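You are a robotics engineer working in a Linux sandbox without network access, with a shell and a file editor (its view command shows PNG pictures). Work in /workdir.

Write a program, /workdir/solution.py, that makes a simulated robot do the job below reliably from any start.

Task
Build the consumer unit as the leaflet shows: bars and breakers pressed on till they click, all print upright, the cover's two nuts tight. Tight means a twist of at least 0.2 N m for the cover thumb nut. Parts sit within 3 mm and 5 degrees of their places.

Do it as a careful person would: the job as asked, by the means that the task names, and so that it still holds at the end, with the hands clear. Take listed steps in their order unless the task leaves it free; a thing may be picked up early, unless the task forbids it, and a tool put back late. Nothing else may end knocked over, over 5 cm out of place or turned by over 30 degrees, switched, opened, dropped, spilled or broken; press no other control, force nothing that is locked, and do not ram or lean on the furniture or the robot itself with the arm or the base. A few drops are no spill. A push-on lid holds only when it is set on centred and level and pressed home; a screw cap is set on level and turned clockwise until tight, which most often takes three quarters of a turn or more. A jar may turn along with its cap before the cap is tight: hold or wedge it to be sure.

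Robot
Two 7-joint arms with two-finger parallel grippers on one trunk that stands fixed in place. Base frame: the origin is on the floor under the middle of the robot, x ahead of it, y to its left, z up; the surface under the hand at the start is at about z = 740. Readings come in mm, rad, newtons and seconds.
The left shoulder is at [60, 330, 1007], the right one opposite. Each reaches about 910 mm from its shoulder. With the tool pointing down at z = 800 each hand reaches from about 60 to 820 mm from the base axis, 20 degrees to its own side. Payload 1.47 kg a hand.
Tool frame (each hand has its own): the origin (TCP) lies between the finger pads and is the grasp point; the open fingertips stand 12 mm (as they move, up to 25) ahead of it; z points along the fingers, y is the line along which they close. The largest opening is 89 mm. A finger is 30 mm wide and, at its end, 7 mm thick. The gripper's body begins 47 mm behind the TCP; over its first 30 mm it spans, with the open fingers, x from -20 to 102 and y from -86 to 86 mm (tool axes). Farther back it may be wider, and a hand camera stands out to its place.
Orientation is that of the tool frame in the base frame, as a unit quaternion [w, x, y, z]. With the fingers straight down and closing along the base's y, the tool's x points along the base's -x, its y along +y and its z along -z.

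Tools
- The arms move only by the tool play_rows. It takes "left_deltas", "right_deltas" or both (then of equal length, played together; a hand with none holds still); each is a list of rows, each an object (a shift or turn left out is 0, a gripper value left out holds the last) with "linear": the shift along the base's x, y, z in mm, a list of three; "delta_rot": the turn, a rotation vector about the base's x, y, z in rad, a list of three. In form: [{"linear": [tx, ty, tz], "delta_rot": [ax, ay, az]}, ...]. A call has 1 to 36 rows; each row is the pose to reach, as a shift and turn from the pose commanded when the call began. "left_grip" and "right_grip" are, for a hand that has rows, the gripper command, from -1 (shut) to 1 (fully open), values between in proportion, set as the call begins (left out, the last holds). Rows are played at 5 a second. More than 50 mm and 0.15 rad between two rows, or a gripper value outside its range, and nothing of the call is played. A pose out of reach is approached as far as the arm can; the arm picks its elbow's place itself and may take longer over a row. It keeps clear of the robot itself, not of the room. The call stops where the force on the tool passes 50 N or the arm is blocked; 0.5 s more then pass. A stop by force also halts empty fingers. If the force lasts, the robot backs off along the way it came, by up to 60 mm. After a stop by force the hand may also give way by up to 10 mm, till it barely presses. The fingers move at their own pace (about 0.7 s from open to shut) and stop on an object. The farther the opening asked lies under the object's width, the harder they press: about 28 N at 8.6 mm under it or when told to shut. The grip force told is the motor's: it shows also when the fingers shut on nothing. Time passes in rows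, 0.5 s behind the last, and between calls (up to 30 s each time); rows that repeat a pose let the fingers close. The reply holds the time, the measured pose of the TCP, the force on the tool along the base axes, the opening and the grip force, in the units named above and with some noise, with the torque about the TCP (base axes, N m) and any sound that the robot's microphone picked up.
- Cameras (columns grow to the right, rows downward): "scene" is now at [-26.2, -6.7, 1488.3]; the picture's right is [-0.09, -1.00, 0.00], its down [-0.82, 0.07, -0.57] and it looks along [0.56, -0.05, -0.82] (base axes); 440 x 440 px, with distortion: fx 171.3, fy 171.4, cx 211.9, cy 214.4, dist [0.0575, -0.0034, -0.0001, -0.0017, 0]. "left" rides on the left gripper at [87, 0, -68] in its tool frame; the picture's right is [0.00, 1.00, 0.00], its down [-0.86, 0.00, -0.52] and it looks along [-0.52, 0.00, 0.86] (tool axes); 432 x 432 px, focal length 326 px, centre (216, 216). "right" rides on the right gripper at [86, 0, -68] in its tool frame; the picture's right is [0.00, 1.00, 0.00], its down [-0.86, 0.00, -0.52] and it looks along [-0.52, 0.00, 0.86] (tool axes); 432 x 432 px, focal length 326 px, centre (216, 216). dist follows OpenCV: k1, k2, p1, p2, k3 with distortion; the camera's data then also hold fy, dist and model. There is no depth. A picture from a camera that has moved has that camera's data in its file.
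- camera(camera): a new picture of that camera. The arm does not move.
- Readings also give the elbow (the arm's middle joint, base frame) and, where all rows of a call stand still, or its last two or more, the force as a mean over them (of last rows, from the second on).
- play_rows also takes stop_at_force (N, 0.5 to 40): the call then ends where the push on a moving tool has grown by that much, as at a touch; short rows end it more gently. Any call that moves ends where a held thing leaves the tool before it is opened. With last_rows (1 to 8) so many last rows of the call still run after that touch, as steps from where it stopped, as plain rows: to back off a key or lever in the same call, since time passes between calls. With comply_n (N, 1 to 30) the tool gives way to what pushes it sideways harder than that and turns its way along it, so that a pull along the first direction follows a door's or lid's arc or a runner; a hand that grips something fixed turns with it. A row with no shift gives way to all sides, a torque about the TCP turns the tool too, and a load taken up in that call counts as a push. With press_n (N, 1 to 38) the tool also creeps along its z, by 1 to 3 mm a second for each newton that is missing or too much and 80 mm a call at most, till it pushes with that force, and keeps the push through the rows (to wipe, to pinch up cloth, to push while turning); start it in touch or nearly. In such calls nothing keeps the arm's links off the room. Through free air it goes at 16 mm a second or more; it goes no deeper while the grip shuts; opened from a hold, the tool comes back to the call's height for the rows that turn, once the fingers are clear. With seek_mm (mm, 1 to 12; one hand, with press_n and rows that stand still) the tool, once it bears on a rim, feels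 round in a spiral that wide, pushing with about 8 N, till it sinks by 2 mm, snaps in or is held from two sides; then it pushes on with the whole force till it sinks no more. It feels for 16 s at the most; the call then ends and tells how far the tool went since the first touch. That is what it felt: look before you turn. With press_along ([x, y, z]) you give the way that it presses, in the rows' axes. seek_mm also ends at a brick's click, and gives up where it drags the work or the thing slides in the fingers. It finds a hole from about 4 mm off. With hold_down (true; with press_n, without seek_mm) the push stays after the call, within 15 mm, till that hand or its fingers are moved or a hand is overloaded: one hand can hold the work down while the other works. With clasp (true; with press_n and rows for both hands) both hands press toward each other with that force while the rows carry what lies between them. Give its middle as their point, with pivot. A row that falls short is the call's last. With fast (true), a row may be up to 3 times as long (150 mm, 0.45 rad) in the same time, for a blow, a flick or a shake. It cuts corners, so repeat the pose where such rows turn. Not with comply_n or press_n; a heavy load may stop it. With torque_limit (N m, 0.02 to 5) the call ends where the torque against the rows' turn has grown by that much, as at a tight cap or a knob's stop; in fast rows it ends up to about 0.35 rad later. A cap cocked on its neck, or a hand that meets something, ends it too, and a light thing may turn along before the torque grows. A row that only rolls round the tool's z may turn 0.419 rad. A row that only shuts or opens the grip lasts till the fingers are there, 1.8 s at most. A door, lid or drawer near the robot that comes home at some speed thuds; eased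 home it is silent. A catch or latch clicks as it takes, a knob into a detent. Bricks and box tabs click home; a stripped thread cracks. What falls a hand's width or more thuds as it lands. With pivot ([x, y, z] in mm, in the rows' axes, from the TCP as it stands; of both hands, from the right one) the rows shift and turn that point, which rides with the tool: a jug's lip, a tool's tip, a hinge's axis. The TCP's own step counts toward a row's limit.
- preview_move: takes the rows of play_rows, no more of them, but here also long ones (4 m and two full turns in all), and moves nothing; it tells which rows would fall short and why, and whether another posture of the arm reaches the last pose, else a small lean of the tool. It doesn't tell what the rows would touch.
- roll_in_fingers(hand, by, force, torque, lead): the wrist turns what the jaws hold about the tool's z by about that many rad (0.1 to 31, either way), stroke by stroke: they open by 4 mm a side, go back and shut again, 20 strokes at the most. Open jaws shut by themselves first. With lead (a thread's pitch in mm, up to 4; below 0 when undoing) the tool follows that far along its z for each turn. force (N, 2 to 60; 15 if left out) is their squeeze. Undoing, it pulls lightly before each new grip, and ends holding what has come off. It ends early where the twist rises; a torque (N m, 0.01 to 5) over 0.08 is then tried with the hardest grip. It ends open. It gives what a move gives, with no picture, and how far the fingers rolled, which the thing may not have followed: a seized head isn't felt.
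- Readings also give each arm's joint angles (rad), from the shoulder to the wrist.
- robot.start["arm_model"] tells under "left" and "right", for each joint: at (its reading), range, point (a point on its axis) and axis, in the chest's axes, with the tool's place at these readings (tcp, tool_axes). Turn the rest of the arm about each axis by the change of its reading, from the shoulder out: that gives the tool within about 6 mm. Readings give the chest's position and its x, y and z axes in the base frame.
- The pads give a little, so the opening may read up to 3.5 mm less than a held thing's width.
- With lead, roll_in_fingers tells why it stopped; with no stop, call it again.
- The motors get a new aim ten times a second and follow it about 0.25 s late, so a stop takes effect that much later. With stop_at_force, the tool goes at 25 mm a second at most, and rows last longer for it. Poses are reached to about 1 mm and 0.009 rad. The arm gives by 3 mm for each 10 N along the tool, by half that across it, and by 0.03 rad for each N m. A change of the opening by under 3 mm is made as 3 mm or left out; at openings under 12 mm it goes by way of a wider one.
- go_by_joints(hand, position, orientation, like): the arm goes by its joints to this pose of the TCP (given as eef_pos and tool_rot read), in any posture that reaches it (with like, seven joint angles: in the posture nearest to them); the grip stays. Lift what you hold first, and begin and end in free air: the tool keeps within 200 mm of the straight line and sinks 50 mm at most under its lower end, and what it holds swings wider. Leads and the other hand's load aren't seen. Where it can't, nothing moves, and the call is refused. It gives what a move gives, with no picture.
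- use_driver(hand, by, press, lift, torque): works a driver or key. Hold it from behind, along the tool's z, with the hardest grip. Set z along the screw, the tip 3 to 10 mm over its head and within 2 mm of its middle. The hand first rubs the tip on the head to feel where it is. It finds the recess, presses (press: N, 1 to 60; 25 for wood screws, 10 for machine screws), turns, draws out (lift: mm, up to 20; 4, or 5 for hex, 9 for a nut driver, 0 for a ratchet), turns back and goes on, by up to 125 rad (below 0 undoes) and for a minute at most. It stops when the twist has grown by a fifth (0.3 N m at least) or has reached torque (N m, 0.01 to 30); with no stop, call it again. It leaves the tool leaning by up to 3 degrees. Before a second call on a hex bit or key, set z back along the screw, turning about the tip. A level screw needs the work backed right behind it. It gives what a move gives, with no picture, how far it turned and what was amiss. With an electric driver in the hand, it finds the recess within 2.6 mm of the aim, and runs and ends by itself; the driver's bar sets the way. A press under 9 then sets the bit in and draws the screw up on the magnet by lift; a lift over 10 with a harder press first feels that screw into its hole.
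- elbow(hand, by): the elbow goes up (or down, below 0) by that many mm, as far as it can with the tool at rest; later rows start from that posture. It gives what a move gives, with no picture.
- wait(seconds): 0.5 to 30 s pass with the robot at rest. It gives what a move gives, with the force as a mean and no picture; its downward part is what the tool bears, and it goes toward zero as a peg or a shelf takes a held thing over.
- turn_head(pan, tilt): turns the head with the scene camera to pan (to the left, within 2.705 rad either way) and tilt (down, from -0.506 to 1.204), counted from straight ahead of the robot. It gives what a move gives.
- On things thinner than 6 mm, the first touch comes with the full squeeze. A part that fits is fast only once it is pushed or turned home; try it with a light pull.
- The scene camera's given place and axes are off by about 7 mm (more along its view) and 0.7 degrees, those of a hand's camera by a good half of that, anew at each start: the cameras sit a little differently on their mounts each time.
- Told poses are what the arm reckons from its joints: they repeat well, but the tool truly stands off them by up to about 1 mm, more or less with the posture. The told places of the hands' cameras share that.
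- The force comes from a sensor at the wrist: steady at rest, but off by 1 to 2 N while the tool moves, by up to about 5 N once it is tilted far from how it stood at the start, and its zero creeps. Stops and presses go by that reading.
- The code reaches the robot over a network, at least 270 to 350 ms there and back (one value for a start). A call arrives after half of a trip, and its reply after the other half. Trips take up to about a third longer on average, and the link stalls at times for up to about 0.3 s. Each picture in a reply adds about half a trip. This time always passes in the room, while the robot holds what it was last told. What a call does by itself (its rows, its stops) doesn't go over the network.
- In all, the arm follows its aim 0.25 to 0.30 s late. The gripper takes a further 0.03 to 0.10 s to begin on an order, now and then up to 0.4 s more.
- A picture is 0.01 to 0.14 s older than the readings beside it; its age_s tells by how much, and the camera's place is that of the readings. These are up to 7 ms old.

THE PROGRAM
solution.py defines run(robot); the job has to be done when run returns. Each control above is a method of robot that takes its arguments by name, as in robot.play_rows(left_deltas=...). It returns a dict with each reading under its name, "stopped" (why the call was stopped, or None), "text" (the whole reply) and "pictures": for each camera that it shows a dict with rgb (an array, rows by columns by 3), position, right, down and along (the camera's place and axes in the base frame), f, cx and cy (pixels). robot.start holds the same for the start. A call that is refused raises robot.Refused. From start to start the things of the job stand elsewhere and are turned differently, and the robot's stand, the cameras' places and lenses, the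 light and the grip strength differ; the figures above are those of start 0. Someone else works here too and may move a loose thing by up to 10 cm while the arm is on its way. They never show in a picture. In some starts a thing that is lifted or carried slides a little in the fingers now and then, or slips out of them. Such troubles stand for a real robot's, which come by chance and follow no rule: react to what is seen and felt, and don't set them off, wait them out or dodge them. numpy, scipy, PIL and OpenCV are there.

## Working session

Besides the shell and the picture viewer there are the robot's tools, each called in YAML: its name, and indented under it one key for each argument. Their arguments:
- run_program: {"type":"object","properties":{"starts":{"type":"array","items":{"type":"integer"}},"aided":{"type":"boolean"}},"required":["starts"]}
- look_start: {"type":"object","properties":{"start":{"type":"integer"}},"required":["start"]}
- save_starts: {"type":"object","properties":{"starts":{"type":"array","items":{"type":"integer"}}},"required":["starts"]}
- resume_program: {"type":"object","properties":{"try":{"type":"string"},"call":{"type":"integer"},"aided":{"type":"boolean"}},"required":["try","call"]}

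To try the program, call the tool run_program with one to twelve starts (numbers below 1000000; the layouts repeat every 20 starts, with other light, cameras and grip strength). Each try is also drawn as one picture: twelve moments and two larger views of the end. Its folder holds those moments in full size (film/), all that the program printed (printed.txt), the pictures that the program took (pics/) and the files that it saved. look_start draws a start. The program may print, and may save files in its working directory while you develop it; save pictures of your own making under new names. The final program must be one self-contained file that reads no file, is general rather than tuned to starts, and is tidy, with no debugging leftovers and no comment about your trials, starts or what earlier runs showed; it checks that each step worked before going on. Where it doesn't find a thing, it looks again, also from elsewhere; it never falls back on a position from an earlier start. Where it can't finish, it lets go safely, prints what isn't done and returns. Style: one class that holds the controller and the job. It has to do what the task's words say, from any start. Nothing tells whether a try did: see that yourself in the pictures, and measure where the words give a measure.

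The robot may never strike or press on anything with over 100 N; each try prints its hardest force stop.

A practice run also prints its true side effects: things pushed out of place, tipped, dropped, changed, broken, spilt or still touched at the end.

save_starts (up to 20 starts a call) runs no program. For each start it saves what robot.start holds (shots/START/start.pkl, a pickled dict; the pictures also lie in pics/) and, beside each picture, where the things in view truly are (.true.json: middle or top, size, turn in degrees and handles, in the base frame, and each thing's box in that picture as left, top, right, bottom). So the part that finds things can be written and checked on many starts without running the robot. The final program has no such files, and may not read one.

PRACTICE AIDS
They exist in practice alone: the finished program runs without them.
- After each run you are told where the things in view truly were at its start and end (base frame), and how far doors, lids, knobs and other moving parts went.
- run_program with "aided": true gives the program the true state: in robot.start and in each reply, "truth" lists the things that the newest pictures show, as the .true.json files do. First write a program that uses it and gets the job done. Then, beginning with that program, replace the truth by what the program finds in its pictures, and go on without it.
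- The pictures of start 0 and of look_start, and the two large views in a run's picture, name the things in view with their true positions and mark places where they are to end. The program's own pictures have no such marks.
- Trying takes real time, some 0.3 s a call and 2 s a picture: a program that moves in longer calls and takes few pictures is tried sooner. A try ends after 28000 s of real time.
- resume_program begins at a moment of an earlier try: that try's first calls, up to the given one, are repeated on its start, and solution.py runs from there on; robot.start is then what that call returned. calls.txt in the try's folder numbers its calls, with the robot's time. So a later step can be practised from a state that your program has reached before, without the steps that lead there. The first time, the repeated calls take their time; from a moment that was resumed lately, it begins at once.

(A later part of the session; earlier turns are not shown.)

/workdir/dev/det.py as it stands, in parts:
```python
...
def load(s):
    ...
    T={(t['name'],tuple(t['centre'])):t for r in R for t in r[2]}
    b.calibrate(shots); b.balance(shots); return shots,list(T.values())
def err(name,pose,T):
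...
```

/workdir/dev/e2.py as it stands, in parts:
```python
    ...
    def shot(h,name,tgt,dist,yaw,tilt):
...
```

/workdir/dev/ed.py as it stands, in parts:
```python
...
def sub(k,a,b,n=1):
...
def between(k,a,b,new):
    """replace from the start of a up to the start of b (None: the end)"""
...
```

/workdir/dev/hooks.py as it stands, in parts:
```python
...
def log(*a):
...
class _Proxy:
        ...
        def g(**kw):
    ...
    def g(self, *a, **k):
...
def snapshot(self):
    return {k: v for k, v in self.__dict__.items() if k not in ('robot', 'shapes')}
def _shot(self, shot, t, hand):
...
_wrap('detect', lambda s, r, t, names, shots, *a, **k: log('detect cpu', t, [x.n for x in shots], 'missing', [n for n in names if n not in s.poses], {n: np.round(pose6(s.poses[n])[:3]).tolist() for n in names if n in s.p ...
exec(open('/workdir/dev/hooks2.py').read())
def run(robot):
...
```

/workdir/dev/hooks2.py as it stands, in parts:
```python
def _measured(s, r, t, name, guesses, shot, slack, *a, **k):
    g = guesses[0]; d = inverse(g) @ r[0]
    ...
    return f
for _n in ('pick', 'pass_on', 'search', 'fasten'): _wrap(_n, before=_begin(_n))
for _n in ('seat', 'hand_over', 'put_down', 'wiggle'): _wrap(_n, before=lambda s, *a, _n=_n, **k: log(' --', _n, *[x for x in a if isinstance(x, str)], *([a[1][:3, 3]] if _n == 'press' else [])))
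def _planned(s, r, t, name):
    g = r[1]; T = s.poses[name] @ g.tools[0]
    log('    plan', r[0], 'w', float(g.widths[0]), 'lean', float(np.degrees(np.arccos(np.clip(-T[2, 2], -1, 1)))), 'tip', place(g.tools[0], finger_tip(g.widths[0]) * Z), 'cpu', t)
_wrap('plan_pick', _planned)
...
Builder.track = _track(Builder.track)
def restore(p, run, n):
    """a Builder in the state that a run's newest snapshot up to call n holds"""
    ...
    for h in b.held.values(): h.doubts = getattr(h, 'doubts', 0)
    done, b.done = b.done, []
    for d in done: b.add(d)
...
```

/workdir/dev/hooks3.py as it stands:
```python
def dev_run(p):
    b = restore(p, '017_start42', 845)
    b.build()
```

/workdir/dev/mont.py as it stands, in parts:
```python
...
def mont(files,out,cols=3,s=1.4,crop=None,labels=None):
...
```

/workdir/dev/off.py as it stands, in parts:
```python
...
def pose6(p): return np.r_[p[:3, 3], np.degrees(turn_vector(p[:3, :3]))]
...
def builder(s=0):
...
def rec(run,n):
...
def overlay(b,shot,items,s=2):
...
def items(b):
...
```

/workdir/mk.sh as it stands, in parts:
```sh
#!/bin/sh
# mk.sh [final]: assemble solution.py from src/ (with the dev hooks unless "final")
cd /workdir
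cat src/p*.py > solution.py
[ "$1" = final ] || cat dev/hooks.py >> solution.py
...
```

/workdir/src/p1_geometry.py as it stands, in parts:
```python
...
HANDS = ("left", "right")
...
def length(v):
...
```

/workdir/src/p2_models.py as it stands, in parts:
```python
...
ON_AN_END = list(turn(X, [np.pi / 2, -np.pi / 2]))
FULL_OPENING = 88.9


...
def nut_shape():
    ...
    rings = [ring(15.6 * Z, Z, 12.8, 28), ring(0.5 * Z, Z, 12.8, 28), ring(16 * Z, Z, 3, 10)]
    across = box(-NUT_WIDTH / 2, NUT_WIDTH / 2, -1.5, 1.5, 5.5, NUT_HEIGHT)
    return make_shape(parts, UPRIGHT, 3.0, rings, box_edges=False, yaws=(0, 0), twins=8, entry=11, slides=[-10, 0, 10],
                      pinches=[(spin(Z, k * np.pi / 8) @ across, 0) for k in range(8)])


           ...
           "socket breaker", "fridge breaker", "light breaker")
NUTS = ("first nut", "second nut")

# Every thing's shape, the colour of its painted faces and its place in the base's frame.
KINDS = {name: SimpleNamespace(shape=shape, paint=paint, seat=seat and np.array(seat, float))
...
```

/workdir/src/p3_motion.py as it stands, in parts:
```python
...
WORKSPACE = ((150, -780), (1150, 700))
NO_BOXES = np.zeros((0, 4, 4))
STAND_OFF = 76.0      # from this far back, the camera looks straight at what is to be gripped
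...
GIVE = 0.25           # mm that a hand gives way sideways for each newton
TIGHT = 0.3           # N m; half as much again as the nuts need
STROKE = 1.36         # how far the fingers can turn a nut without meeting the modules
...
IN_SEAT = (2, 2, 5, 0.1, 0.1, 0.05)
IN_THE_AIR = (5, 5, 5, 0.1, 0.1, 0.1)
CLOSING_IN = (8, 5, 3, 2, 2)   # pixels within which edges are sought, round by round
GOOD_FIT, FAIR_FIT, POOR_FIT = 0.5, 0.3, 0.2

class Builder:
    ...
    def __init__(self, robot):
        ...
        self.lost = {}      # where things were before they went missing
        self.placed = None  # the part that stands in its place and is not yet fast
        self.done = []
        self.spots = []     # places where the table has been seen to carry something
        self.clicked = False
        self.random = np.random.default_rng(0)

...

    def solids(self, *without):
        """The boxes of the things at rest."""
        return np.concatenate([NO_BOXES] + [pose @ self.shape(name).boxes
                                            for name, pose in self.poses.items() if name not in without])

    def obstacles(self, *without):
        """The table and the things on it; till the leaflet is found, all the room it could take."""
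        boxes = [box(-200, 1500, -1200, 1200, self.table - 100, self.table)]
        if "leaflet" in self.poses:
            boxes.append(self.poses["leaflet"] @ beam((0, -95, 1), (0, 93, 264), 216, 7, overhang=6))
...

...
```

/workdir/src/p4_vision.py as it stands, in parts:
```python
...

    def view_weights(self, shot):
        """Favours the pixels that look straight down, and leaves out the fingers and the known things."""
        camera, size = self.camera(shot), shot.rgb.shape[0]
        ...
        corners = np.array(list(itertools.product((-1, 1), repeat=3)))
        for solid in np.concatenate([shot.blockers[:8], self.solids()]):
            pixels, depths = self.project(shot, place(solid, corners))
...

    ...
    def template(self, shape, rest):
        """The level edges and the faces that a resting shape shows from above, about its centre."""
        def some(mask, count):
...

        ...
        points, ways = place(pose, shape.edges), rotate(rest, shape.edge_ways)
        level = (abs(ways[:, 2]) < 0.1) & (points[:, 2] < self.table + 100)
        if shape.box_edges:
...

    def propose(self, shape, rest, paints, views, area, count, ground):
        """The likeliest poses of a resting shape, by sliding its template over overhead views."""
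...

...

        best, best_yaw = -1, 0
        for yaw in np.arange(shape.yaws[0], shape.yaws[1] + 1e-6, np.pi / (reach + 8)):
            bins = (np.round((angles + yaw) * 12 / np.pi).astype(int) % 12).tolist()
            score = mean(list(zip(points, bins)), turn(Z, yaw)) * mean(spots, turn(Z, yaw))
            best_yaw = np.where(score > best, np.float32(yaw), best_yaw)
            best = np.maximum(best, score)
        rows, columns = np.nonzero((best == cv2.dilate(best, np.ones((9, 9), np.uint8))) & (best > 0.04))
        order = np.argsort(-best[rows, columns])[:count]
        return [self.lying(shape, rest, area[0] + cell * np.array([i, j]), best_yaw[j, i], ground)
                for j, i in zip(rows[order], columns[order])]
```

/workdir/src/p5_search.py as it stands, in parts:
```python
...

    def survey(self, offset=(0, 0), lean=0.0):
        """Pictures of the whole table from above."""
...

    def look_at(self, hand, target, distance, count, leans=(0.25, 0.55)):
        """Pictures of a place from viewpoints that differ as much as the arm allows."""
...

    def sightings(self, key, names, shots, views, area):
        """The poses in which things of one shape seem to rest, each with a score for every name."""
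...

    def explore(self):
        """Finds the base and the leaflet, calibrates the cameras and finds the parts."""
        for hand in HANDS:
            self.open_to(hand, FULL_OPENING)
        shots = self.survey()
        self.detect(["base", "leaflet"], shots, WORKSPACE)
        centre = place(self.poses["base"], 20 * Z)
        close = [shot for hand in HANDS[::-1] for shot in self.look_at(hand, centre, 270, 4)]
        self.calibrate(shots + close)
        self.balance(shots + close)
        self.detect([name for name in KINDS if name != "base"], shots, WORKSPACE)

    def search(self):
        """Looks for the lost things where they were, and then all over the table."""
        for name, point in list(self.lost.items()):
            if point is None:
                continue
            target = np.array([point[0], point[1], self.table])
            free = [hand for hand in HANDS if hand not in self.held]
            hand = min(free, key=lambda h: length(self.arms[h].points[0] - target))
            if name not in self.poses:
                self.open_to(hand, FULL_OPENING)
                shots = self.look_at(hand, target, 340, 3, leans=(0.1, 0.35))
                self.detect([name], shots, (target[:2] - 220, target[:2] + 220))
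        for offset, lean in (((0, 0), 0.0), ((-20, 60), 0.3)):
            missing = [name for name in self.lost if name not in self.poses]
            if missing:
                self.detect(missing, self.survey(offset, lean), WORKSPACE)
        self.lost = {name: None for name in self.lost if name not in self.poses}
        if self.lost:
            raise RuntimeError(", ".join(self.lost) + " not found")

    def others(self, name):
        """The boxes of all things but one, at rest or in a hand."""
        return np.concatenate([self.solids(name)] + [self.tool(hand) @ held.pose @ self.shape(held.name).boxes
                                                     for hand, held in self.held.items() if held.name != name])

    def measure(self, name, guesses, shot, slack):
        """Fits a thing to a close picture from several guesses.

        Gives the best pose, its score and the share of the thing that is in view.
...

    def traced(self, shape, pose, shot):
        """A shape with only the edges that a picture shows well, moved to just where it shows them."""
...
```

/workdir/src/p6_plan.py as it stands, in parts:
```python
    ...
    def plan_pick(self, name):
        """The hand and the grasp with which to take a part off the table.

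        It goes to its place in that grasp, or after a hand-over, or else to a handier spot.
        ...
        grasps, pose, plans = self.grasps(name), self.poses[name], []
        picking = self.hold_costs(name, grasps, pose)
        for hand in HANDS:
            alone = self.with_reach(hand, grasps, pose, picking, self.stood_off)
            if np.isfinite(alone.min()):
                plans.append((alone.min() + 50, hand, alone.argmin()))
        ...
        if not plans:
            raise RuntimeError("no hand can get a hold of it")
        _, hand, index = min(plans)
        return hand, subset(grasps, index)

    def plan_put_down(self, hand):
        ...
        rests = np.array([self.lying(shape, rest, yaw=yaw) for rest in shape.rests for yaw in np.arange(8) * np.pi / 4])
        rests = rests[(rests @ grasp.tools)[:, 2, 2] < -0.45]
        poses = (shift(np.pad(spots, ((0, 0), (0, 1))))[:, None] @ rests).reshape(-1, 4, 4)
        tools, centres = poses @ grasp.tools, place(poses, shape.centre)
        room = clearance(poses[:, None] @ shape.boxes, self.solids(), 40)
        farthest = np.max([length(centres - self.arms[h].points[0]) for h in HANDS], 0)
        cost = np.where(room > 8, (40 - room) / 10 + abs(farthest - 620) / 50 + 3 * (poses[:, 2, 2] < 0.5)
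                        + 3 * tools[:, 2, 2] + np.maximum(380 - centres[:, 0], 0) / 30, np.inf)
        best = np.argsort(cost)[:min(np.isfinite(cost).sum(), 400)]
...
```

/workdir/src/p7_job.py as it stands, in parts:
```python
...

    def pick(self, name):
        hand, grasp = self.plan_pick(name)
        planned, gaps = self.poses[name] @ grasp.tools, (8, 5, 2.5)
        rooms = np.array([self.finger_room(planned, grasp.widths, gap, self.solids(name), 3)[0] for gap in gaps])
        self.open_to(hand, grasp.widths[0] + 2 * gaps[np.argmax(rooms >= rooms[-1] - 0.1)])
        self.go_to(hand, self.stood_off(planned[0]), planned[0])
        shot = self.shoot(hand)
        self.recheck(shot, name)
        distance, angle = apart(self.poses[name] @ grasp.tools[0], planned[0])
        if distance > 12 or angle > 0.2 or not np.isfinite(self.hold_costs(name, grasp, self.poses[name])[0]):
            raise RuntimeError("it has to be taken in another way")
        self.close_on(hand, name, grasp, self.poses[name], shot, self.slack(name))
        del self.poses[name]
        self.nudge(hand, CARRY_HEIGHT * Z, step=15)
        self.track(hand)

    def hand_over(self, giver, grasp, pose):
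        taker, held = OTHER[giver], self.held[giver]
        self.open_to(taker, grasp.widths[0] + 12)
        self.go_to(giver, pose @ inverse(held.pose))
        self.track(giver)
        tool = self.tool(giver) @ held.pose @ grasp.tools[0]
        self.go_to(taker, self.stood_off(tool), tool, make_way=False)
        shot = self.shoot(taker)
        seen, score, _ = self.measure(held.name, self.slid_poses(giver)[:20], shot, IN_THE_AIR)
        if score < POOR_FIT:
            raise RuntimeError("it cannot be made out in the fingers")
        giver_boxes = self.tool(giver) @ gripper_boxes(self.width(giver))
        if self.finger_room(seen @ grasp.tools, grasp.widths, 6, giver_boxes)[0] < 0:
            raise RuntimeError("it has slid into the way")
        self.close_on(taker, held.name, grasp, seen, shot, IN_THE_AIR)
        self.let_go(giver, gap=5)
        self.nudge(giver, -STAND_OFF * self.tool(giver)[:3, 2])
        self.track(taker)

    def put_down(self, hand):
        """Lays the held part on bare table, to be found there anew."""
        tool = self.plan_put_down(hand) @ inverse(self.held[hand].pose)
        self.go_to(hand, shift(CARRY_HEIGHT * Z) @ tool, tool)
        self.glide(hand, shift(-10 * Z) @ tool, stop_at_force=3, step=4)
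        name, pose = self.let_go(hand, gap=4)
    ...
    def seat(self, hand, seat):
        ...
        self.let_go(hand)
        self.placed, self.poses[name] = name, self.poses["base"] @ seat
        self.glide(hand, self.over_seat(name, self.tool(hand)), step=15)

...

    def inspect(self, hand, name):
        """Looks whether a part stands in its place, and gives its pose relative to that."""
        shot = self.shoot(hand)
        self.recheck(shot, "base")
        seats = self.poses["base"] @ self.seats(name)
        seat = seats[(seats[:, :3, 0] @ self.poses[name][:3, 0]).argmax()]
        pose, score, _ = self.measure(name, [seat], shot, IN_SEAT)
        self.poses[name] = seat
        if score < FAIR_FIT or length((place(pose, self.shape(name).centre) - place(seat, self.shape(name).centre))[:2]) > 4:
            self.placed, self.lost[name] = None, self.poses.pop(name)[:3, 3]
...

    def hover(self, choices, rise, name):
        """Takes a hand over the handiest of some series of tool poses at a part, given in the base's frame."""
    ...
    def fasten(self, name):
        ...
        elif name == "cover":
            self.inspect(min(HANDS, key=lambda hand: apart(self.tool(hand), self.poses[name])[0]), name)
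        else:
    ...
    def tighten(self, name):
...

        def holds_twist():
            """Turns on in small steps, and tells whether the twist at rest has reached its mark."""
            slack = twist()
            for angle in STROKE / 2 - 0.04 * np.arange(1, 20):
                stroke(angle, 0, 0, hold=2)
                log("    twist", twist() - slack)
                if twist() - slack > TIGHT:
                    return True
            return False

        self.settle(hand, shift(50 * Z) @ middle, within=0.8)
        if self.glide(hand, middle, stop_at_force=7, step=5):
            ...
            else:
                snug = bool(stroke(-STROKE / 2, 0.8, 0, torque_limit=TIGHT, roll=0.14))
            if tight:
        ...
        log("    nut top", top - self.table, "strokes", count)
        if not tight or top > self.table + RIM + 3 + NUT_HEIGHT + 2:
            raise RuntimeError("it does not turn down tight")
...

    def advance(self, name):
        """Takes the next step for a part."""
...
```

```bash
cd /workdir && cat dev/ed.py && cp -r src /tmp/src_ctx5 && python - <<'E'
import sys; sys.path.insert(0,'dev')
from ed import *
# ---- placed parts ride with the base
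sub(3,'''        self.placed = None  # the part that stands in its place and is not yet fast''','''        self.placed = {}    # the part that is in its place but not yet fast -> its pose in the base's frame''')
between(3,'    def solids(self','    def obstacles','''    def solids(self, *without):
        """The boxes of the things at rest."""
        poses = dict(self.poses)
        if "base" in poses:
            poses.update({name: poses["base"] @ seat for name, seat in self.placed.items()})
        return np.concatenate([NO_BOXES] + [pose @ self.shape(name).boxes
                                            for name, pose in poses.items() if name not in without])

''')
sub(3,'''        """The table and the things on it; till the leaflet is found, all the room it could take."""
        boxes = [box(-200, 1500, -1200, 1200, self.table - 100, self.table)]''','''        """The table and the things on it; for what is not found yet, all the room it could take."""
        boxes = [box(-200, 1500, -1200, 1200, self.table - 100, self.table + STUD_TOP * bool(self.lost))]''')
sub(3,'''IN_THE_AIR = (5, 5, 5, 0.1, 0.1, 0.1)
''','''IN_THE_AIR = (5, 5, 5, 0.1, 0.1, 0.1)
TUMBLED = (10, 10, 10, 0.3, 0.3, 0.3)
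''')
sub(3,'''        self.clicked = False
''','''        self.surveys = itertools.cycle(SURVEYS)
        self.clicked = False
''')
sub(3,'''NO_BOXES = np.zeros''','''SURVEYS = ((0, 0, 0.0), (-20, 60, 0.3), (-50, -70, 0.05), (30, 110, -0.15))   # shifts of the viewpoints, and lean
NO_BOXES = np.zeros''')
sub(2,'''FULL_OPENING = 88.9
''','''ANYHOW = (UPRIGHT + ON_A_SIDE + ON_AN_END + [turn(X, np.pi)]
          + [turn(Y, np.arccos(1 - k / 25)) @ turn(Z, 2.4 * k) for k in np.arange(0.5, 50)])
FULL_OPENING = 88.9
''')
# ---- proposals for tumbled parts
sub(4,'''    def view_weights(self, shot):
        """Favours the pixels that look straight down, and leaves out the fingers and the known things."""''','''    def view_weights(self, shot, solids):
        """Favours the pixels that look straight down, and leaves out the fingers and some solids."""''')
sub(4,'np.concatenate([shot.blockers[:8], self.solids()])','np.concatenate([shot.blockers[:8], solids])')
sub(4,'"""The level edges and the faces that','"""The edges and the faces that')
sub(4,'level = (abs(ways[:, 2]) < 0.1) &','level = (abs(ways[:, 2]) < 0.7) &')
between(4,'    def propose(self','        best, best_yaw = -1, 0','''    def propose(self, shape, rest, paints, views, area, count, grounds=(0,)):
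        """The likeliest poses of a resting shape with their scores, by sliding its template over overhead views."""
        cell = 3.0 if shape.radius < 100 else 6.0
        points, angles, spots = self.template(shape, rest)
        reach = int(max([length(points[:, :2]).max()] + [length(p[:2]) for p, _ in spots]) / cell) + 2

        @functools.cache
        def response(level, key):
            colours, edges = views(self.table + level, cell)
            if isinstance(key, str):
                match = np.max([self.likeness(colours, m) for m in (paints if key == "paint" else [key])], 0)
            else:
                match = -edges @ np.float32([np.cos(key * np.pi / 6), np.sin(key * np.pi / 6)])
            return np.pad((100 * match).astype(np.int16), reach)

        def mean(places, keys, yaw):
            cells = np.round((places @ turn(Z, yaw).T - self.table * Z) / (cell, cell, 6)).astype(int).tolist()
            totals = np.zeros((len(grounds),) + views(self.table, cell)[1].shape[:2], np.int16)
            for (total, ground), ((i, j, k), key) in itertools.product(zip(totals, grounds), zip(cells, keys)):
                total += response(6 * k + ground, key)[j + reach:, i + reach:][:total.shape[0], :total.shape[1]]
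            return np.maximum(totals, 0) * np.float32(0.01 / max(len(keys), 1))

''')
i=open('src/p4_vision.py').read(); k=i.index('        best, best_yaw = -1, 0')
open('src/p4_vision.py','w').write(i[:k]+'''        best, best_yaw = -1, 0
        low, high = shape.yaws if rest[2, 2] == 1 else (-np.pi, np.pi)
        for yaw in np.arange(low, high + 1e-6, np.pi / (reach + 8)):
            bins = (np.round((angles + yaw) * 12 / np.pi).astype(int) % 12).tolist()
            score = mean(points, bins, yaw) * mean(np.reshape([p for p, _ in spots], (-1, 3)), [m for _, m in spots], yaw)
            best_yaw = np.where(score > best, np.float32(yaw), best_yaw)
            best = np.maximum(best, score)
        found = []
        for ground, scores, yaws in zip(grounds, best, best_yaw):
            rows, columns = np.nonzero((scores == cv2.dilate(scores, np.ones((9, 9), np.uint8))) & (scores > 0.04))
            order = np.argsort(-scores[rows, columns])[:count]
            found += [(scores[j, i], self.lying(shape, rest, area[0] + cell * np.array([i, j]), yaws[j, i], ground))
                      for j, i in zip(rows[order], columns[order])]
        return found
''')
between(5,'    def survey(self','    def look_at','''    def survey(self):
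        """Pictures of the whole table from above, each time from other viewpoints."""
        shots, (dx, dy, lean) = [], next(self.surveys)
        for hand, inner, outer in (("left", 100, 400), ("right", -200, -500)):
            if hand not in self.held:
                self.open_to(hand, FULL_OPENING)
            for x, y in ((400, inner), (700, inner), (700, outer), (400, outer)):
                eye = np.array([x + dx, y + dy, self.table + 420])
                with contextlib.suppress(RuntimeError, self.robot.Refused):
                    self.go_to(hand, self.view(eye, eye + (lean, 0, -1), X))
                    shots.append(self.shoot(hand))
        return shots

''')
between(5,'    def sightings(self','    def others(self','''    def sighting(self, names, pose, shots, slack, reaches):
        """A guessed pose after fitting, with a score for each of some things of one shape."""
        shape, others = self.shape(names[0]), self.solids()
        pose = self.fit(shape, pose, shots, others, slack, reaches=reaches)
        share, edges, match = self.judge(shape, pose, shots, others, {KINDS[name].paint for name in names})
        scores = {name: min(1, 2 * share) * edges * match[KINDS[name].paint] for name in names}
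        return SimpleNamespace(pose=pose, boxes=pose @ shape.boxes, scores=scores)

    def sightings(self, names, shots, views, area):
        """The poses in which things of one shape seem to rest on the table."""
        shape, paints = self.shape(names[0]), {KINDS[name].paint for name in names}
        guesses = [pose for rest in shape.rests
                   for _, pose in self.propose(shape, rest, paints, views, area, 5 + len(names))]
        if shape.box_edges and shape.twins == 1:
            guesses += [pose @ spin(Z, np.pi) for pose in guesses if pose[2, 2] > 0.9]
        reaches = (8, 5, 3, 2) if shape.radius > 100 else (4, 3, 2)
        return [self.sighting(names, pose, shots, ON_TABLE, reaches) for pose in guesses]

    def note(self, name, pose):
        self.poses[name] = pose
        self.lost.pop(name, None)
        if self.on_table(name):
            self.spots.append(place(pose, self.shape(name).centre)[:2])

    def detect(self, names, shots, area):
        """Finds things that rest on the table, the large ones first, and notes their poses."""
        area = np.array(area, float)
        for keys in (["base"], ["leaflet"], ["cover"], ["busbar", "terminal", "double", "single", "nut"]):
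            weights, found = [self.view_weights(shot, self.solids()) for shot in shots], []
            views = functools.cache(functools.partial(self.overhead, shots, weights, area))
            for key in keys:
                wanted = [name for name in names if KINDS[name].shape == key]
                if wanted:
                    found += self.sightings(wanted, shots, views, area)
            taken, distinct = self.solids(), []
            for seen in sorted(found, key=lambda seen: -max(seen.scores.values())):
                if max(seen.scores.values()) > POOR_FIT and clearance(seen.boxes, taken) > -2.5:
                    taken = np.concatenate([taken, seen.boxes])
                    distinct.append(seen)
            scores = np.array([[seen.scores.get(name, 0) for seen in distinct] for name in names])
            for i, j in zip(*linear_sum_assignment(scores, maximize=True)):
                if scores[i, j] > FAIR_FIT:
                    self.note(names[i], distinct[j].pose)

    def detect_tumbled(self, name, shots, area):
        """Finds a part that has come to rest anyhow, also on or in other things."""
        shape, area, ground = self.shape(name), np.array(area, float), box(0, 1500, -1200, 1200, 0, self.table)
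        weights, solids = [self.view_weights(shot, NO_BOXES) for shot in shots], np.vstack([self.solids(), [ground]])
        views = functools.cache(functools.partial(self.overhead, shots, weights, area))
        guesses = [guess for rest in ANYHOW if shape.radius < 100 or rest[2, 2] > 0.85
                   for guess in self.propose(shape, rest, [KINDS[name].paint], views, area, 3, (0, 12, 24, 42, 60))]
        guesses = [pose for _, pose in sorted(guesses, key=lambda guess: -guess[0])
                   if -8 < clearance(pose @ shape.boxes, solids) < 8]
        found = [self.sighting([name], pose, shots, TUMBLED, (8,) + CLOSING_IN) for pose in guesses[:80]]
        found = [seen for seen in found if -3.5 < clearance(seen.boxes, solids) < 4]
        best = max(found, key=lambda seen: seen.scores[name], default=None)
        log("    tumbled", len(guesses), sorted([round(s.scores[name], 2) for s in found])[::-1][:8], best and pose6(best.pose))
        if best and best.scores[name] > 0.4:
            self.note(name, best.pose)

''')
E
cat > /tmp/b.py <<'E'
import sys; sys.path.insert(0,'/workdir/dev')
from off import *
import off; off.log=print
run='/workdir/runs/016_start40'
b=builder(); R=[rec(run,n) for n in (144,147,151)]; b.__dict__.update(R[-1][1]); b.placed={}
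done,b.done=b.done,[]
for d in done: b.add(d)
shots=[r[0] for r in R]; t=time.time()
c=np.array([574,-137.])
b.detect_tumbled('earth bar',shots,(c-150,c+150)); print(time.time()-t)
mont([overlay(b,s,[(b.shape('earth bar'),b.poses['earth bar'])],1.2) for s in shots],'/tmp/m.png',3,1)
b.lost={}
try: h,g=b.plan_pick('earth bar'); print(h,g.widths,pose6(b.poses['earth bar']@g.tools[0]))
except Exception as e: print(e)
E
python /tmp/b.py
```

```text
import glob
P={k:glob.glob(f'/workdir/src/p{k}*')[0] for k in range(1,8)}
def sub(k,a,b,n=1):
    f=P.get(k,k); s=open(f).read(); assert a in s,(f,a); open(f,'w').write(s.replace(a,b) if n==0 else s.replace(a,b,n))
def between(k,a,b,new):
    """replace from the start of a up to the start of b (None: the end)"""
    f=P.get(k,k); s=open(f).read(); i=s.index(a); j=len(s) if b is None else s.index(b,i+1); open(f,'w').write(s[:i]+new+s[j:])
    tumbled 492 [np.float64(0.78), np.float64(0.77), np.float64(0.77), np.float64(0.77), np.float64(0.71), np.float64(0.68), np.float64(0.68), np.float64(0.68)] [ 585.42 -108.59  746.7    66.06   65.29   70.14]
6.085379600524902
left [80.] [ 592.1  -108.59  763.51  179.32   -1.84    7.18]
```

View /tmp/m.png

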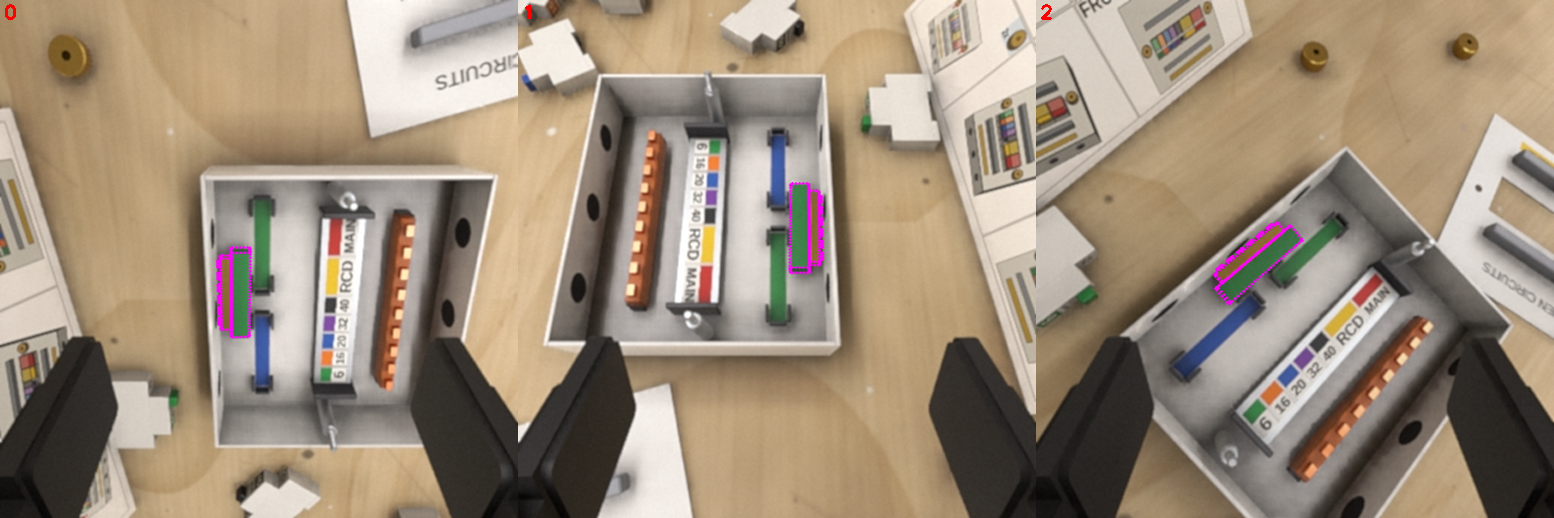

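```bash
cd /workdir && python - <<'E'
import sys; sys.path.insert(0,'dev')
from ed import *
sub(2,'return make_shape(parts, UPRIGHT, 3.0, rings, box_edges=False, yaws=(0, 0), twins=8, entry=11, slides=[-10, 0, 10],\n                      pinches=',
      'return make_shape(parts, UPRIGHT + ON_AN_END[:1], 3.0, rings, box_edges=False, yaws=(0, 0), twins=8, entry=11,\n                      slides=[-10, 0, 10], pinches=')
sub(3,'''        self.done = []
''','''        self.done = []
        self.missed = []   # grasps that have failed on the present part
        self.calibrated = False
''')
sub(5,'''    def detect(self, names, shots, area):''','''    def detect(self, names, shots, area, least=FAIR_FIT):''')
sub(5,'''                if scores[i, j] > FAIR_FIT:''','''                if scores[i, j] > least:''')
between(5,'    def others(self','    def traced','''    def explore(self):
        """Finds the base and the leaflet, calibrates the cameras on the base and finds the parts."""
        self.poses, self.table, self.mount = {}, TABLE, dict.fromkeys(HANDS, CAMERA)
        shots = self.survey()
        self.balance(shots)
        self.detect(["base", "leaflet"], shots, WORKSPACE)
        if "base" not in self.poses:
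            raise RuntimeError("the base is not found")
        close = [shot for hand in HANDS[::-1] for shot in self.look_at(hand, place(self.poses["base"], 20 * Z), 270, 4)]
        self.calibrate(shots + close)
        fits = [self.judge(self.shapes["base"], self.poses["base"], [shot], NO_BOXES, []) for shot in shots + close]
        log("    calibration fits", [(round(float(f[0]), 2), round(float(f[1]), 2)) for f in fits if f[0] > 0.3])
        if min(edges for share, edges, _ in fits if share > 0.5) < 0.35:
            raise RuntimeError("the views of the base do not agree")
        self.calibrated = True
        self.poses.pop("leaflet", None)
        self.lost = {name: None for name in KINDS if name != "base"}
        self.detect(list(self.lost), shots, WORKSPACE)

    def look_for(self, name, point):
        """Looks for a thing round about a point: on the table, in its place, or lying anyhow."""
        target = np.array([point[0], point[1], self.table])
        hand = min((hand for hand in HANDS if hand not in self.held),
                   key=lambda hand: abs(length(self.arms[hand].points[0] - target) - 450))
        self.open_to(hand, FULL_OPENING)
        shots = self.look_at(hand, target, 340, 3, leans=(0.1, 0.35))
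        if not shots:
            return
        self.review(shots, list(self.poses))
        for other in list(self.lost):
            if self.lost[other] is not None and length(self.lost[other][:2] - target[:2]) < 150 or other == name:
                self.detect([other], shots, (target[:2] - 250, target[:2] + 250), GOOD_FIT)
        if name in self.lost and name in PARTS and "base" in self.poses:
            seats = [seat for seat in self.seats(name)[:2] if self.stands(name, seat, shots, GOOD_FIT)]
            if seats and name == self.next_part():
                self.placed = {name: seats[0]}
                del self.lost[name]
            else:
                self.detect_tumbled(name, shots, (target[:2] - 190, target[:2] + 190))

    def search(self):
        """Looks for the lost things where they were, then all over the table, then in and on the base and the cover."""
        name = self.next_part()
        for _ in range(4):
            seen_at = [(other, point) for other, point in self.lost.items() if point is not None]
            if seen_at:
                self.look_for(*seen_at[0])
                if seen_at[0][0] in self.lost:
                    self.lost[seen_at[0][0]] = None
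        for _ in range(2):
            if self.lost:
                shots = self.survey()
                self.review(shots, list(self.poses))
                self.detect(list(self.lost), shots, WORKSPACE)
        for holder in ("base", "cover"):
            if name in self.lost and holder in self.poses:
                self.look_for(name, self.poses[holder][:3, 3])
        if name in self.lost:
            self.detect_tumbled(name, shots, WORKSPACE)
        missing, self.lost = [other for other in ("base", name) if other in self.lost], {}
        if missing:
            raise RuntimeError(f"the {missing[0]} is not found")

    def others(self, name):
        """The boxes of all things but one, at rest or in a hand."""
        return np.concatenate([self.solids(name)] + [self.tool(hand) @ held.pose @ self.shape(held.name).boxes
                                                     for hand, held in self.held.items() if held.name != name])

    def measure(self, name, guesses, shots, slack):
        """Fits a thing to pictures from several guesses.

        Gives the best pose, its score and the share of the thing that is in view.
        """
        shape, paint, others, fits = self.shape(name), KINDS[name].paint, self.others(name), []
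        for guess in guesses:
            pose = self.fit(shape, guess, shots, others, slack, reaches=CLOSING_IN)
            share, edges, match = self.judge(shape, pose, shots, others, [paint])
            fits.append((pose, edges * (1 if name == "base" else np.sqrt(match[paint])), share))
        return max(fits, key=lambda fit: fit[1])

    def on_table(self, name):
        pose, shape = self.poses[name], self.shape(name)
        level = any(pose[2, :3] @ rest[2] > 0.9999 for rest in shape.rests)
        return level and lowest(pose @ shape.boxes) < self.table + 1.5

    def slack(self, name):
        return NEAR_TABLE if self.on_table(name) else IN_SEAT

    def review(self, shots, names, wanted=None):
        """Refits the things that pictures show well, and a wanted one anyway; what is gone counts as lost."""
        for name in names:
            old, shape = self.poses[name], self.shape(name)
            guess = shift((self.table - lowest(old @ shape.boxes)) * Z) @ old if self.on_table(name) else old
            pose, score, share = self.measure(name, [guess], shots, self.slack(name))
            if name != wanted and (name == "leaflet" or share < (0.6 if shape.radius < 100 else 0.3)):
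                continue
            if score < FAIR_FIT:
                self.lost[name] = self.poses.pop(name)[:3, 3]
            elif share > 0.3 or apart(pose, old)[0] > 3:
                self.poses[name] = pose

    def recheck(self, shot, wanted):
        """Refits a thing and its neighbours to a close picture, and raises if one of them is gone."""
        centre = self.poses[wanted][:3, 3]
        self.review([shot], [name for name, pose in self.poses.items()
                             if length(pose[:3, 3] - centre) < self.shape(name).radius + 90], wanted)
        if self.lost:
            raise RuntimeError(f"the {next(iter(self.lost))} is no longer where it was")

    def stands(self, name, seat, shots, least):
        """Whether pictures show a part upright in its place, be it fast there or not."""
        seat, centre = self.poses["base"] @ seat, self.shape(name).centre
        pose, score, _ = self.measure(name, [seat], shots, IN_SEAT)
        off = place(pose, centre) - place(seat, centre)
        return score > least and length(off[:2]) < 4 and off[2] < (11 if name in BARS + MODULES else 5)

''')
sub(2,'''NUTS = ("first nut", "second nut")
''','''NUTS = ("first nut", "second nut")
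PARTS = BARS + MODULES + ("cover",) + NUTS
''')
# ---- planning
sub(6,'''        """The hand and the grasp with which to take a part off the table.
''','''        """The hand and the grasp with which to pick a part up, or None if there is none.
''')
sub(6,'''        picking = self.hold_costs(name, grasps, pose)
''','''        picking = self.hold_costs(name, grasps, pose)
        for missed in self.missed:
            picking += 3 * (length((grasps.tools - missed)[:, :3] @ (0, 0, 40, 1)) < 15)
''')
sub(6,'''            raise RuntimeError("no hand can get a hold of it")
        _, hand, index = min(plans)
        return hand, subset(grasps, index)
''','''            return None
        _, hand, index = min(plans)
        return hand, subset(grasps, index)

    def plan_drag(self, name):
        """A hand, its pose with the shut fingers on top of a part, and a way to draw the part to more room."""
        pose, shape, obstacles = self.poses[name], self.shape(name), self.obstacles(name)
        centre, fingers = place(pose, shape.centre), gripper_boxes(0)
        tools = frame(turn(Z, np.arange(12) * np.pi / 6) @ turn(X, np.pi), centre + np.arange(120.0)[:, None, None] * Z)
        touching = (clearance(tools[..., None, :, :] @ fingers, pose @ shape.boxes) < 0).sum(0)
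        tools, plans = tools[np.minimum(touching, 119), np.arange(12)], []
        reach = {hand: self.reach(hand, tools, self.stood_off(tools))[0] for hand in HANDS}
        for way in np.concatenate([span * turn(Z, np.arange(8) * np.pi / 4) @ X for span in (15, 35)]):
            room = np.min([clearance(shift(share * way) @ tools[:, None] @ fingers, obstacles) for share in (0, 0.5, 1)], 0)
            blocked = -clearance(shift(way + 3 * Z) @ pose @ shape.boxes, obstacles, 0)
            cost = (min(self.hold_costs(name, self.grasps(name), shift(way) @ pose).min(), 8) + blocked
                    + max(330 - centre[0] - way[0], 0) / 20 + self.random.random())
            for hand in HANDS:
                total = np.where(room > 1, cost + reach[hand] + 3 / np.maximum(room, 1), np.inf)
                plans.append((total.min(), hand, tools[total.argmin()], way))
        cost, *plan = min(plans, key=lambda plan: plan[0])
        if not np.isfinite(cost):
            raise RuntimeError("no hand can get at it")
        return plan
''')
between(6,'        rests = rests[(rests @ grasp.tools)','        tools, centres =','''        fingers = (rests @ grasp.tools)[:, None] @ gripper_boxes(min(grasp.widths[0] + 8, FULL_OPENING))
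        drops = np.maximum(self.table - lowest(fingers), 0)
        usable = ((rests @ grasp.tools)[:, 2, 2] < -0.45) & (drops < 20)
        rests, drops = (shift(drops[:, None] * Z) @ rests)[usable], np.tile(drops[usable], len(spots))
        poses = (shift(np.pad(spots, ((0, 0), (0, 1))))[:, None] @ rests).reshape(-1, 4, 4)
''')
sub(6,'''+ 3 * (poses[:, 2, 2] < 0.5)
                        + 3 * tools[:, 2, 2]''','''+ 3 * (poses[:, 2, 2] < 0.5)
                        + drops / 2 + 3 * tools[:, 2, 2]''')
# ---- handling
between(7,'    def pick(self','    def hand_over','''    def pick(self, name):
        """Grips a part and lifts it; one that cannot be gripped where it lies is drawn aside instead."""
        plan = self.plan_pick(name)
        if not plan or len(self.missed) % 3 == 2:
            self.missed += self.missed[-1:]
            return self.drag(name)
        hand, grasp = plan
        planned, gaps = self.poses[name] @ grasp.tools, (8, 5, 2.5)
        rooms = np.array([self.finger_room(planned, grasp.widths, gap, self.solids(name), 3)[0] for gap in gaps])
        self.open_to(hand, grasp.widths[0] + 2 * gaps[np.argmax(rooms >= rooms[-1] - 0.1)])
        self.go_to(hand, self.stood_off(planned[0]), planned[0])
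        shot = self.shoot(hand)
        self.recheck(shot, name)
        distance, angle = apart(self.poses[name] @ grasp.tools[0], planned[0])
        if distance > 12 or angle > 0.2 or not np.isfinite(self.hold_costs(name, grasp, self.poses[name])[0]):
            raise RuntimeError("it has to be taken in another way")
        slack, pose = self.slack(name), self.poses.pop(name)
        self.lost[name], self.clicked = pose[:3, 3], False
        self.missed.append(grasp.tools[0])
        self.close_on(hand, name, grasp, pose, shot, slack)
        gripped = self.tool(hand)
        if self.nudge(hand, CARRY_HEIGHT * Z, step=5, stop_at_force=9):
            self.glide(hand, gripped, step=5, stop_at_force=9)
            self.let_go(hand)
            raise RuntimeError("it is stuck")
        del self.lost[name], self.missed[-1]
        self.track(hand)

    def drag(self, name):
        hand, tool, way = self.plan_drag(name)
        self.open_to(hand, 50)
        self.go_to(hand, self.stood_off(tool), tool)
        self.recheck(self.shoot(hand), name)
        self.lost[name] = self.poses.pop(name)[:3, 3]
        self.open_to(hand, 0)
        self.glide(hand, shift(-5 * Z) @ tool, stop_at_force=3, step=4)
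        self.push(hand, 4, way, stop_at_force=12)
        self.nudge(hand, CARRY_HEIGHT * Z, step=15)

''')
sub(7,'self.slid_poses(giver)[:20], shot, IN_THE_AIR','self.slid_poses(giver)[:20], [shot], IN_THE_AIR')
sub(7,'''        self.placed, self.poses[name] = name, self.poses["base"] @ seat
''','''        self.placed = {name: seat}
''')
between(7,'    def inspect(self','    def hover','''    def inspect(self, hand, name):
        """Raises unless a part is seen to stand in its place."""
        shot = self.shoot(hand)
        self.recheck(shot, "base")
        if not self.stands(name, self.placed[name], [shot], FAIR_FIT):
            self.lost[name] = (self.poses["base"] @ self.placed.pop(name))[:3, 3]
            raise RuntimeError("it does not stand in its place")

''')
sub(7,'apart(self.tool(hand), self.poses[name])[0]), name)','apart(self.tool(hand), self.poses["base"])[0]), name)')
sub(7,'''        self.placed = None
        del self.poses[name]
        self.add(name)
''','''        self.placed, self.missed = {}, []
        self.add(name)
''')
between(7,'        def holds_twist','        self.settle(hand, shift(50','''        def holds_twist():
            """Turns on in small steps, and tells whether the twist at rest has passed its mark."""
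            slack, most = twist(), 0.0
            for angle in STROKE / 2 - 0.04 * np.arange(1, 20):
                if most < 1.2 * TIGHT:
                    stroke(angle, 0, 0, hold=2)
                    most = max(most, twist() - slack)
            log("    twist", most)
            return most > TIGHT

''')
sub(7,'torque_limit=TIGHT,','torque_limit=0.8 * TIGHT,')
sub(3,'TIGHT = 0.3           # N m; half as much again as the nuts need','TIGHT = 0.26          # N m; what the nuts need, and a margin for the reading')
sub(7,'NUT_HEIGHT + 2:','NUT_HEIGHT + 1.5:')
between(7,'    def advance(self',None,'''    def next_part(self):
        return PARTS[len(self.done)]

    def advance(self):
        """Takes the next step of the job."""
        name = self.next_part()
        if not self.calibrated:
            return self.explore()
        for needed in ["base"] + [name] * (not self.held and not self.placed):
            if needed not in self.poses:
                self.lost.setdefault(needed, None)
        if self.lost:
            self.search()
        elif self.held:
            self.pass_on(next(iter(self.held)))
        elif self.placed:
            self.fasten(name)
        else:
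            self.pick(name)

    def recover(self, troubles):
        """Gets clear after a step has failed; after several, looks the whole table over."""
        if len(self.held) == 2:
            self.let_go(next(iter(self.held)), gap=5)
        for held in self.held.values():
            held.doubts += 1
        self.back_off()
        if troubles % 3 == 0 and self.calibrated and not self.lost:
            self.review(self.survey(), list(self.poses))

    def install(self):
        """Works on the next part till it is fast; gives what went wrong if it cannot."""
        name, troubles = self.next_part(), []
        for _ in range(60):
            try:
                self.advance()
            except Exception as trouble:
                troubles.append(str(trouble))
                with contextlib.suppress(Exception):
                    self.recover(len(troubles))
            if name in self.done:
                return None
            if len(troubles) > 12 or sum("not found" in trouble for trouble in troubles) > 2:
                break
        return troubles[-1] if troubles else "it never came to its place"

    def withdraw(self):
        """Lays down whatever is still held and takes both hands away."""
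        for hand in list(self.held):
            with contextlib.suppress(RuntimeError, self.robot.Refused):
                self.put_down(hand)
        for hand in HANDS:
            with contextlib.suppress(RuntimeError, self.robot.Refused):
                self.park(hand)

    def build(self):
        trouble = None
        while len(self.done) < len(PARTS) and not trouble:
            trouble = self.install()
        self.withdraw()
        if trouble:
            print(f"Stopped at the {self.next_part()}: {trouble}. Not done: {', '.join(PARTS[len(self.done):])}.")


def run(robot):
    Builder(robot).build()
''')
E
grep -n "self.measure(\|self.placed" src/*; python - <<'E'
s=open('/workdir/dev/hooks2.py').read()
s=s.replace("def _measured(s, r, t, name, guesses, shot, slack, *a, **k):","def _measured(s, r, t, name, guesses, shots, slack, *a, **k):")
s=s.replace("for _n in ('pick', 'pass_on', 'search', 'fasten')","for _n in ('pick', 'pass_on', 'search', 'fasten', 'explore', 'withdraw')")
s=s.replace("'put_down', 'wiggle')","'put_down', 'wiggle', 'drag', 'look_for', 'survey')")
s=s.replace("def _planned(s, r, t, name):\n","def _planned(s, r, t, name):\n    if not r: return log('    plan NONE')\n")
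s=s.replace("    done, b.done = b.done, []","    if not isinstance(b.placed, dict): b.placed = {}; b.calibrated = True\n    done, b.done = b.done, []")
s=s.replace("def restore(","""def _traced(name):
    f = getattr(Builder, name)
    def g(s, *a):
        try: return f(s, *a)
        except (RuntimeError, s.robot.Refused) as e: log('TROUBLE', name, str(e)[:150]); raise
        except Exception: log('TROUBLE BUG', _tb.format_exc()); raise
    setattr(Builder, name, g)
_traced('advance'); _traced('recover')
def restore(""")
open('/workdir/dev/hooks2.py','w').write(s)
s=open('/workdir/dev/hooks.py').read()
s=s.replace("        except Exception as e:\n            log('!!', name, type(e).__name__, str(e)[:200]); raise\n","        finally: pass\n").replace("if k not in ('robot', 'shapes')","if k not in ('robot', 'shapes', 'surveys')")
open('/workdir/dev/hooks.py','w').write(s)
E
rm dev/hooks3.py; ./mk.sh; sed -i 's/b.__dict__.update(R\[-1\]\[1\]);/b.__dict__.update(R[-1][1]); b.placed={};/; s/b.calibrate(shots); b.balance(shots);/b.calibrate(shots); b.balance(shots); b.poses={"base":b.poses["base"]};/' dev/det.py; sed -i 's/^_B=None/log=lambda *a:None\n_B=None/' dev/off.py;  python dev/det.py 40 41 42 43 44 45 46 47 48 49 53 2>&1 | cut -c1-260
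```

```text
src/p3_motion.py:43:        self.placed = {}    # the part that is in its place but not yet fast -> its pose in the base's frame
src/p3_motion.py:163:            poses.update({name: poses["base"] @ seat for name, seat in self.placed.items()})
src/p5_search.py:174:                self.placed = {name: seats[0]}
src/p5_search.py:232:            pose, score, share = self.measure(name, [guess], shots, self.slack(name))
src/p5_search.py:251:        pose, score, _ = self.measure(name, [seat], shots, IN_SEAT)
src/p7_job.py:79:        seen, score, _ = self.measure(held.name, self.slid_poses(giver)[:20], [shot], IN_THE_AIR)
src/p7_job.py:153:        self.placed = {name: seat}
src/p7_job.py:191:        if not self.stands(name, self.placed[name], [shot], FAIR_FIT):
src/p7_job.py:192:            self.lost[name] = (self.poses["base"] @ self.placed.pop(name))[:3, 3]
src/p7_job.py:234:        self.placed, self.missed = {}, []
src/p7_job.py:316:        for needed in ["base"] + [name] * (not self.held and not self.placed):
src/p7_job.py:323:        elif self.placed:
1912 solution.py
40 t5  lel 64/29 bub 81/22 eab 77/34 neb 74/40 mas 84/17 eam 73/17 hob 71/30 ovb 64/23 sob 65/14 frb 86/14 lib 64/15 coc 82/7  fin 66/60
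41 t5  lel 65/42 bub 82/63 ***eab  0/16 neb 69/34 mas 71/15 eam 81/15 hob 86/59 ovb 80/29 sob 81/23 frb 82/12 lib 73/19 coc 81/26 fin 57/56
42 t5  lel 59/46 bub 80/38 eab 76/34 neb 72/41 mas 72/25 eam 78/9  hob 72/44 ovb 77/15 sob 69/13 frb 81/22 lib 85/15 coc 83/3  fin 66/55
43 t5  lel 78/38 bub 81/36 eab 68/41 neb 71/43 mas 79/16 eam 73/16 hob 72/30 ovb 65/29 sob 77/16 frb 66/20 lib 77/16 coc 81/2  fin 76/56
44 t5  lel 57/28 bub 75/51 eab 78/45 neb 70/30 mas 35/20 eam 72/35 hob 72/37 ovb 72/21 sob 78/19 frb 70/19 lib 84/19 coc 82/7  fin 44/44
45 t5  lel 77/37 bub 82/36 eab 68/58 neb 69/36 mas 77/20 eam 87/20 hob 76/62 ovb 81/26 sob 79/26 frb 81/26 lib 85/26 coc 81/16 fin 66/62
46 t5  lel 80/38 bub 88/30 eab 71/32 neb 74/31 mas 80/15 eam 66/15 hob 60/65 ovb 70/25 sob 70/14 frb 74/14 lib 76/14 coc 82/12 fin 71/60
47 t5  lel 61/22 bub 81/66 eab 80/51 neb 77/42 mas 84/28 eam 80/12 hob 79/48 ovb 82/31 sob 73/19 frb 81/23 lib 79/19 coc 79/16 fin 81/53
48 t5  lel 72/40 bub 84/37 eab 72/49 neb 78/41 mas 66/19 eam 78/19 hob 67/48 ovb 80/30 sob 80/24 frb 80/24 lib 88/24 coc 85/19 fin 70/59
49 t5  lel 49/26 bub 87/19 eab 77/35 neb 77/47 mas 74/25 eam 77/9  hob 72/28 ovb 68/24 sob 73/16 frb 72/18 lib 85/15 coc 85/2  fin 55/53
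53 t5  lel 75/47 bub 85/21 eab 80/31 neb 70/25 mas 75/18 eam 75/18 hob 77/42 ovb 73/29 sob 76/18 frb 81/18 lib 81/34 coc 79/16 fin 80/40
```

```bash
cd /workdir && cat > /tmp/b.py <<'E'
import sys; sys.path.insert(0,'/workdir/dev')
from det import *
ims=[]
for s in (41,44,45):
    shots,T=load(s); shots=shots[:8]
    b.detect(['leaflet','cover'],shots,WORKSPACE)
    w=[b.view_weights(x,b.solids()) for x in shots]; A=np.array(WORKSPACE,float)
    f=b.sightings(['first nut'],shots,functools.cache(functools.partial(b.overhead,shots,w,A)),A)
    f.sort(key=lambda x:-x.scores['first nut'])
    print(s,[(round(float(x.scores['first nut']),2),int(x.pose[2,2]>.5),round(err('first nut',x.pose,T))) for x in f[:6]])
    x=[x for x in f if x.pose[2,2]<.5][0]
    for sh in shots:
        u,d=b.project(sh,x.pose[:3,3])
        if (u>10).all() and (u<422).all():
            im=overlay(b,sh,[(b.shape('first nut'),x.pose)],5); im=cv2.copyMakeBorder(im,120,120,120,120,0); i,j=(u*5).astype(int)
            ims.append(im[j:j+240,i:i+240])
mont(ims,'/tmp/m.png',6,1)
E
python /tmp/b.py
```

```text
41 [(0.8, 1, 2), (0.57, 1, 1), (0.56, 0, 970), (0.44, 0, 497), (0.43, 0, 790), (0.33, 0, 531)]
44 [(0.71, 1, 1), (0.44, 1, 2), (0.44, 0, 820), (0.35, 0, 144), (0.3, 0, 839), (0.29, 0, 857)]
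45 [(0.75, 1, 1), (0.66, 1, 2), (0.62, 0, 393), (0.5, 0, 255), (0.44, 0, 276), (0.4, 1, 947)]
```

View /tmp/m.png

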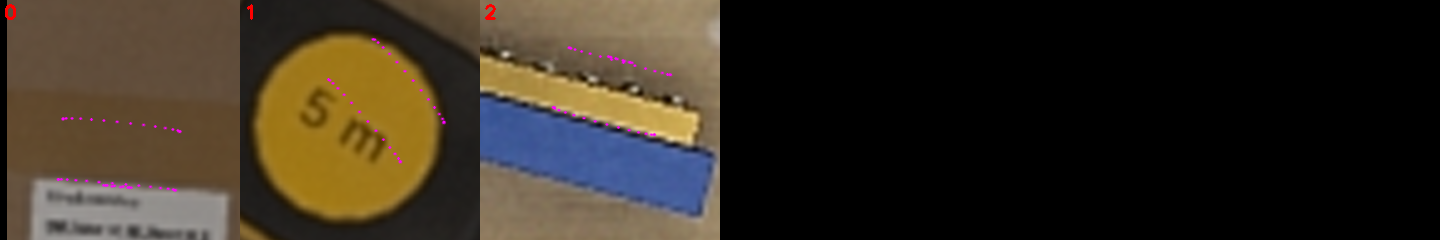

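```bash
cd /workdir && python - <<'E'
import sys; sys.path.insert(0,'dev')
from ed import *
sub(2,'return make_shape(parts, UPRIGHT + ON_AN_END[:1], 3.0, rings, box_edges=False, yaws=(0, 0), twins=8, entry=11,','return make_shape(parts, UPRIGHT, 3.0, rings + sides, box_edges=False, yaws=(0, 0), twins=8, entry=11,')
sub(2,'''    across = box(-NUT_WIDTH''','''    sides = [line((x, 0, 2), (x, 0, 14), 7) for x in (-12.8, 12.8)]
    across = box(-NUT_WIDTH''')
E
python /tmp/b.py 2>&1 | tail -4;  python dev/det.py 40 41 42 43 44 45 46 47 48 49 53 2>&1 | awk '{print $NF}' | xargs
```

```text
  File "/tmp/b.py", line 11, in <module>
    x=[x for x in f if x.pose[2,2]<.5][0]
      ~~~~~~~~~~~~~~~~~~~~~~~~~~~~~~~~^^^
IndexError: list index out of range
63/6 58/5 62/4 72/3 49/13 65/51 71/5 78/18 71/5 55/3 82/4
```

```bash
cd /workdir && ./mk.sh
```

```text
1913 solution.py
```

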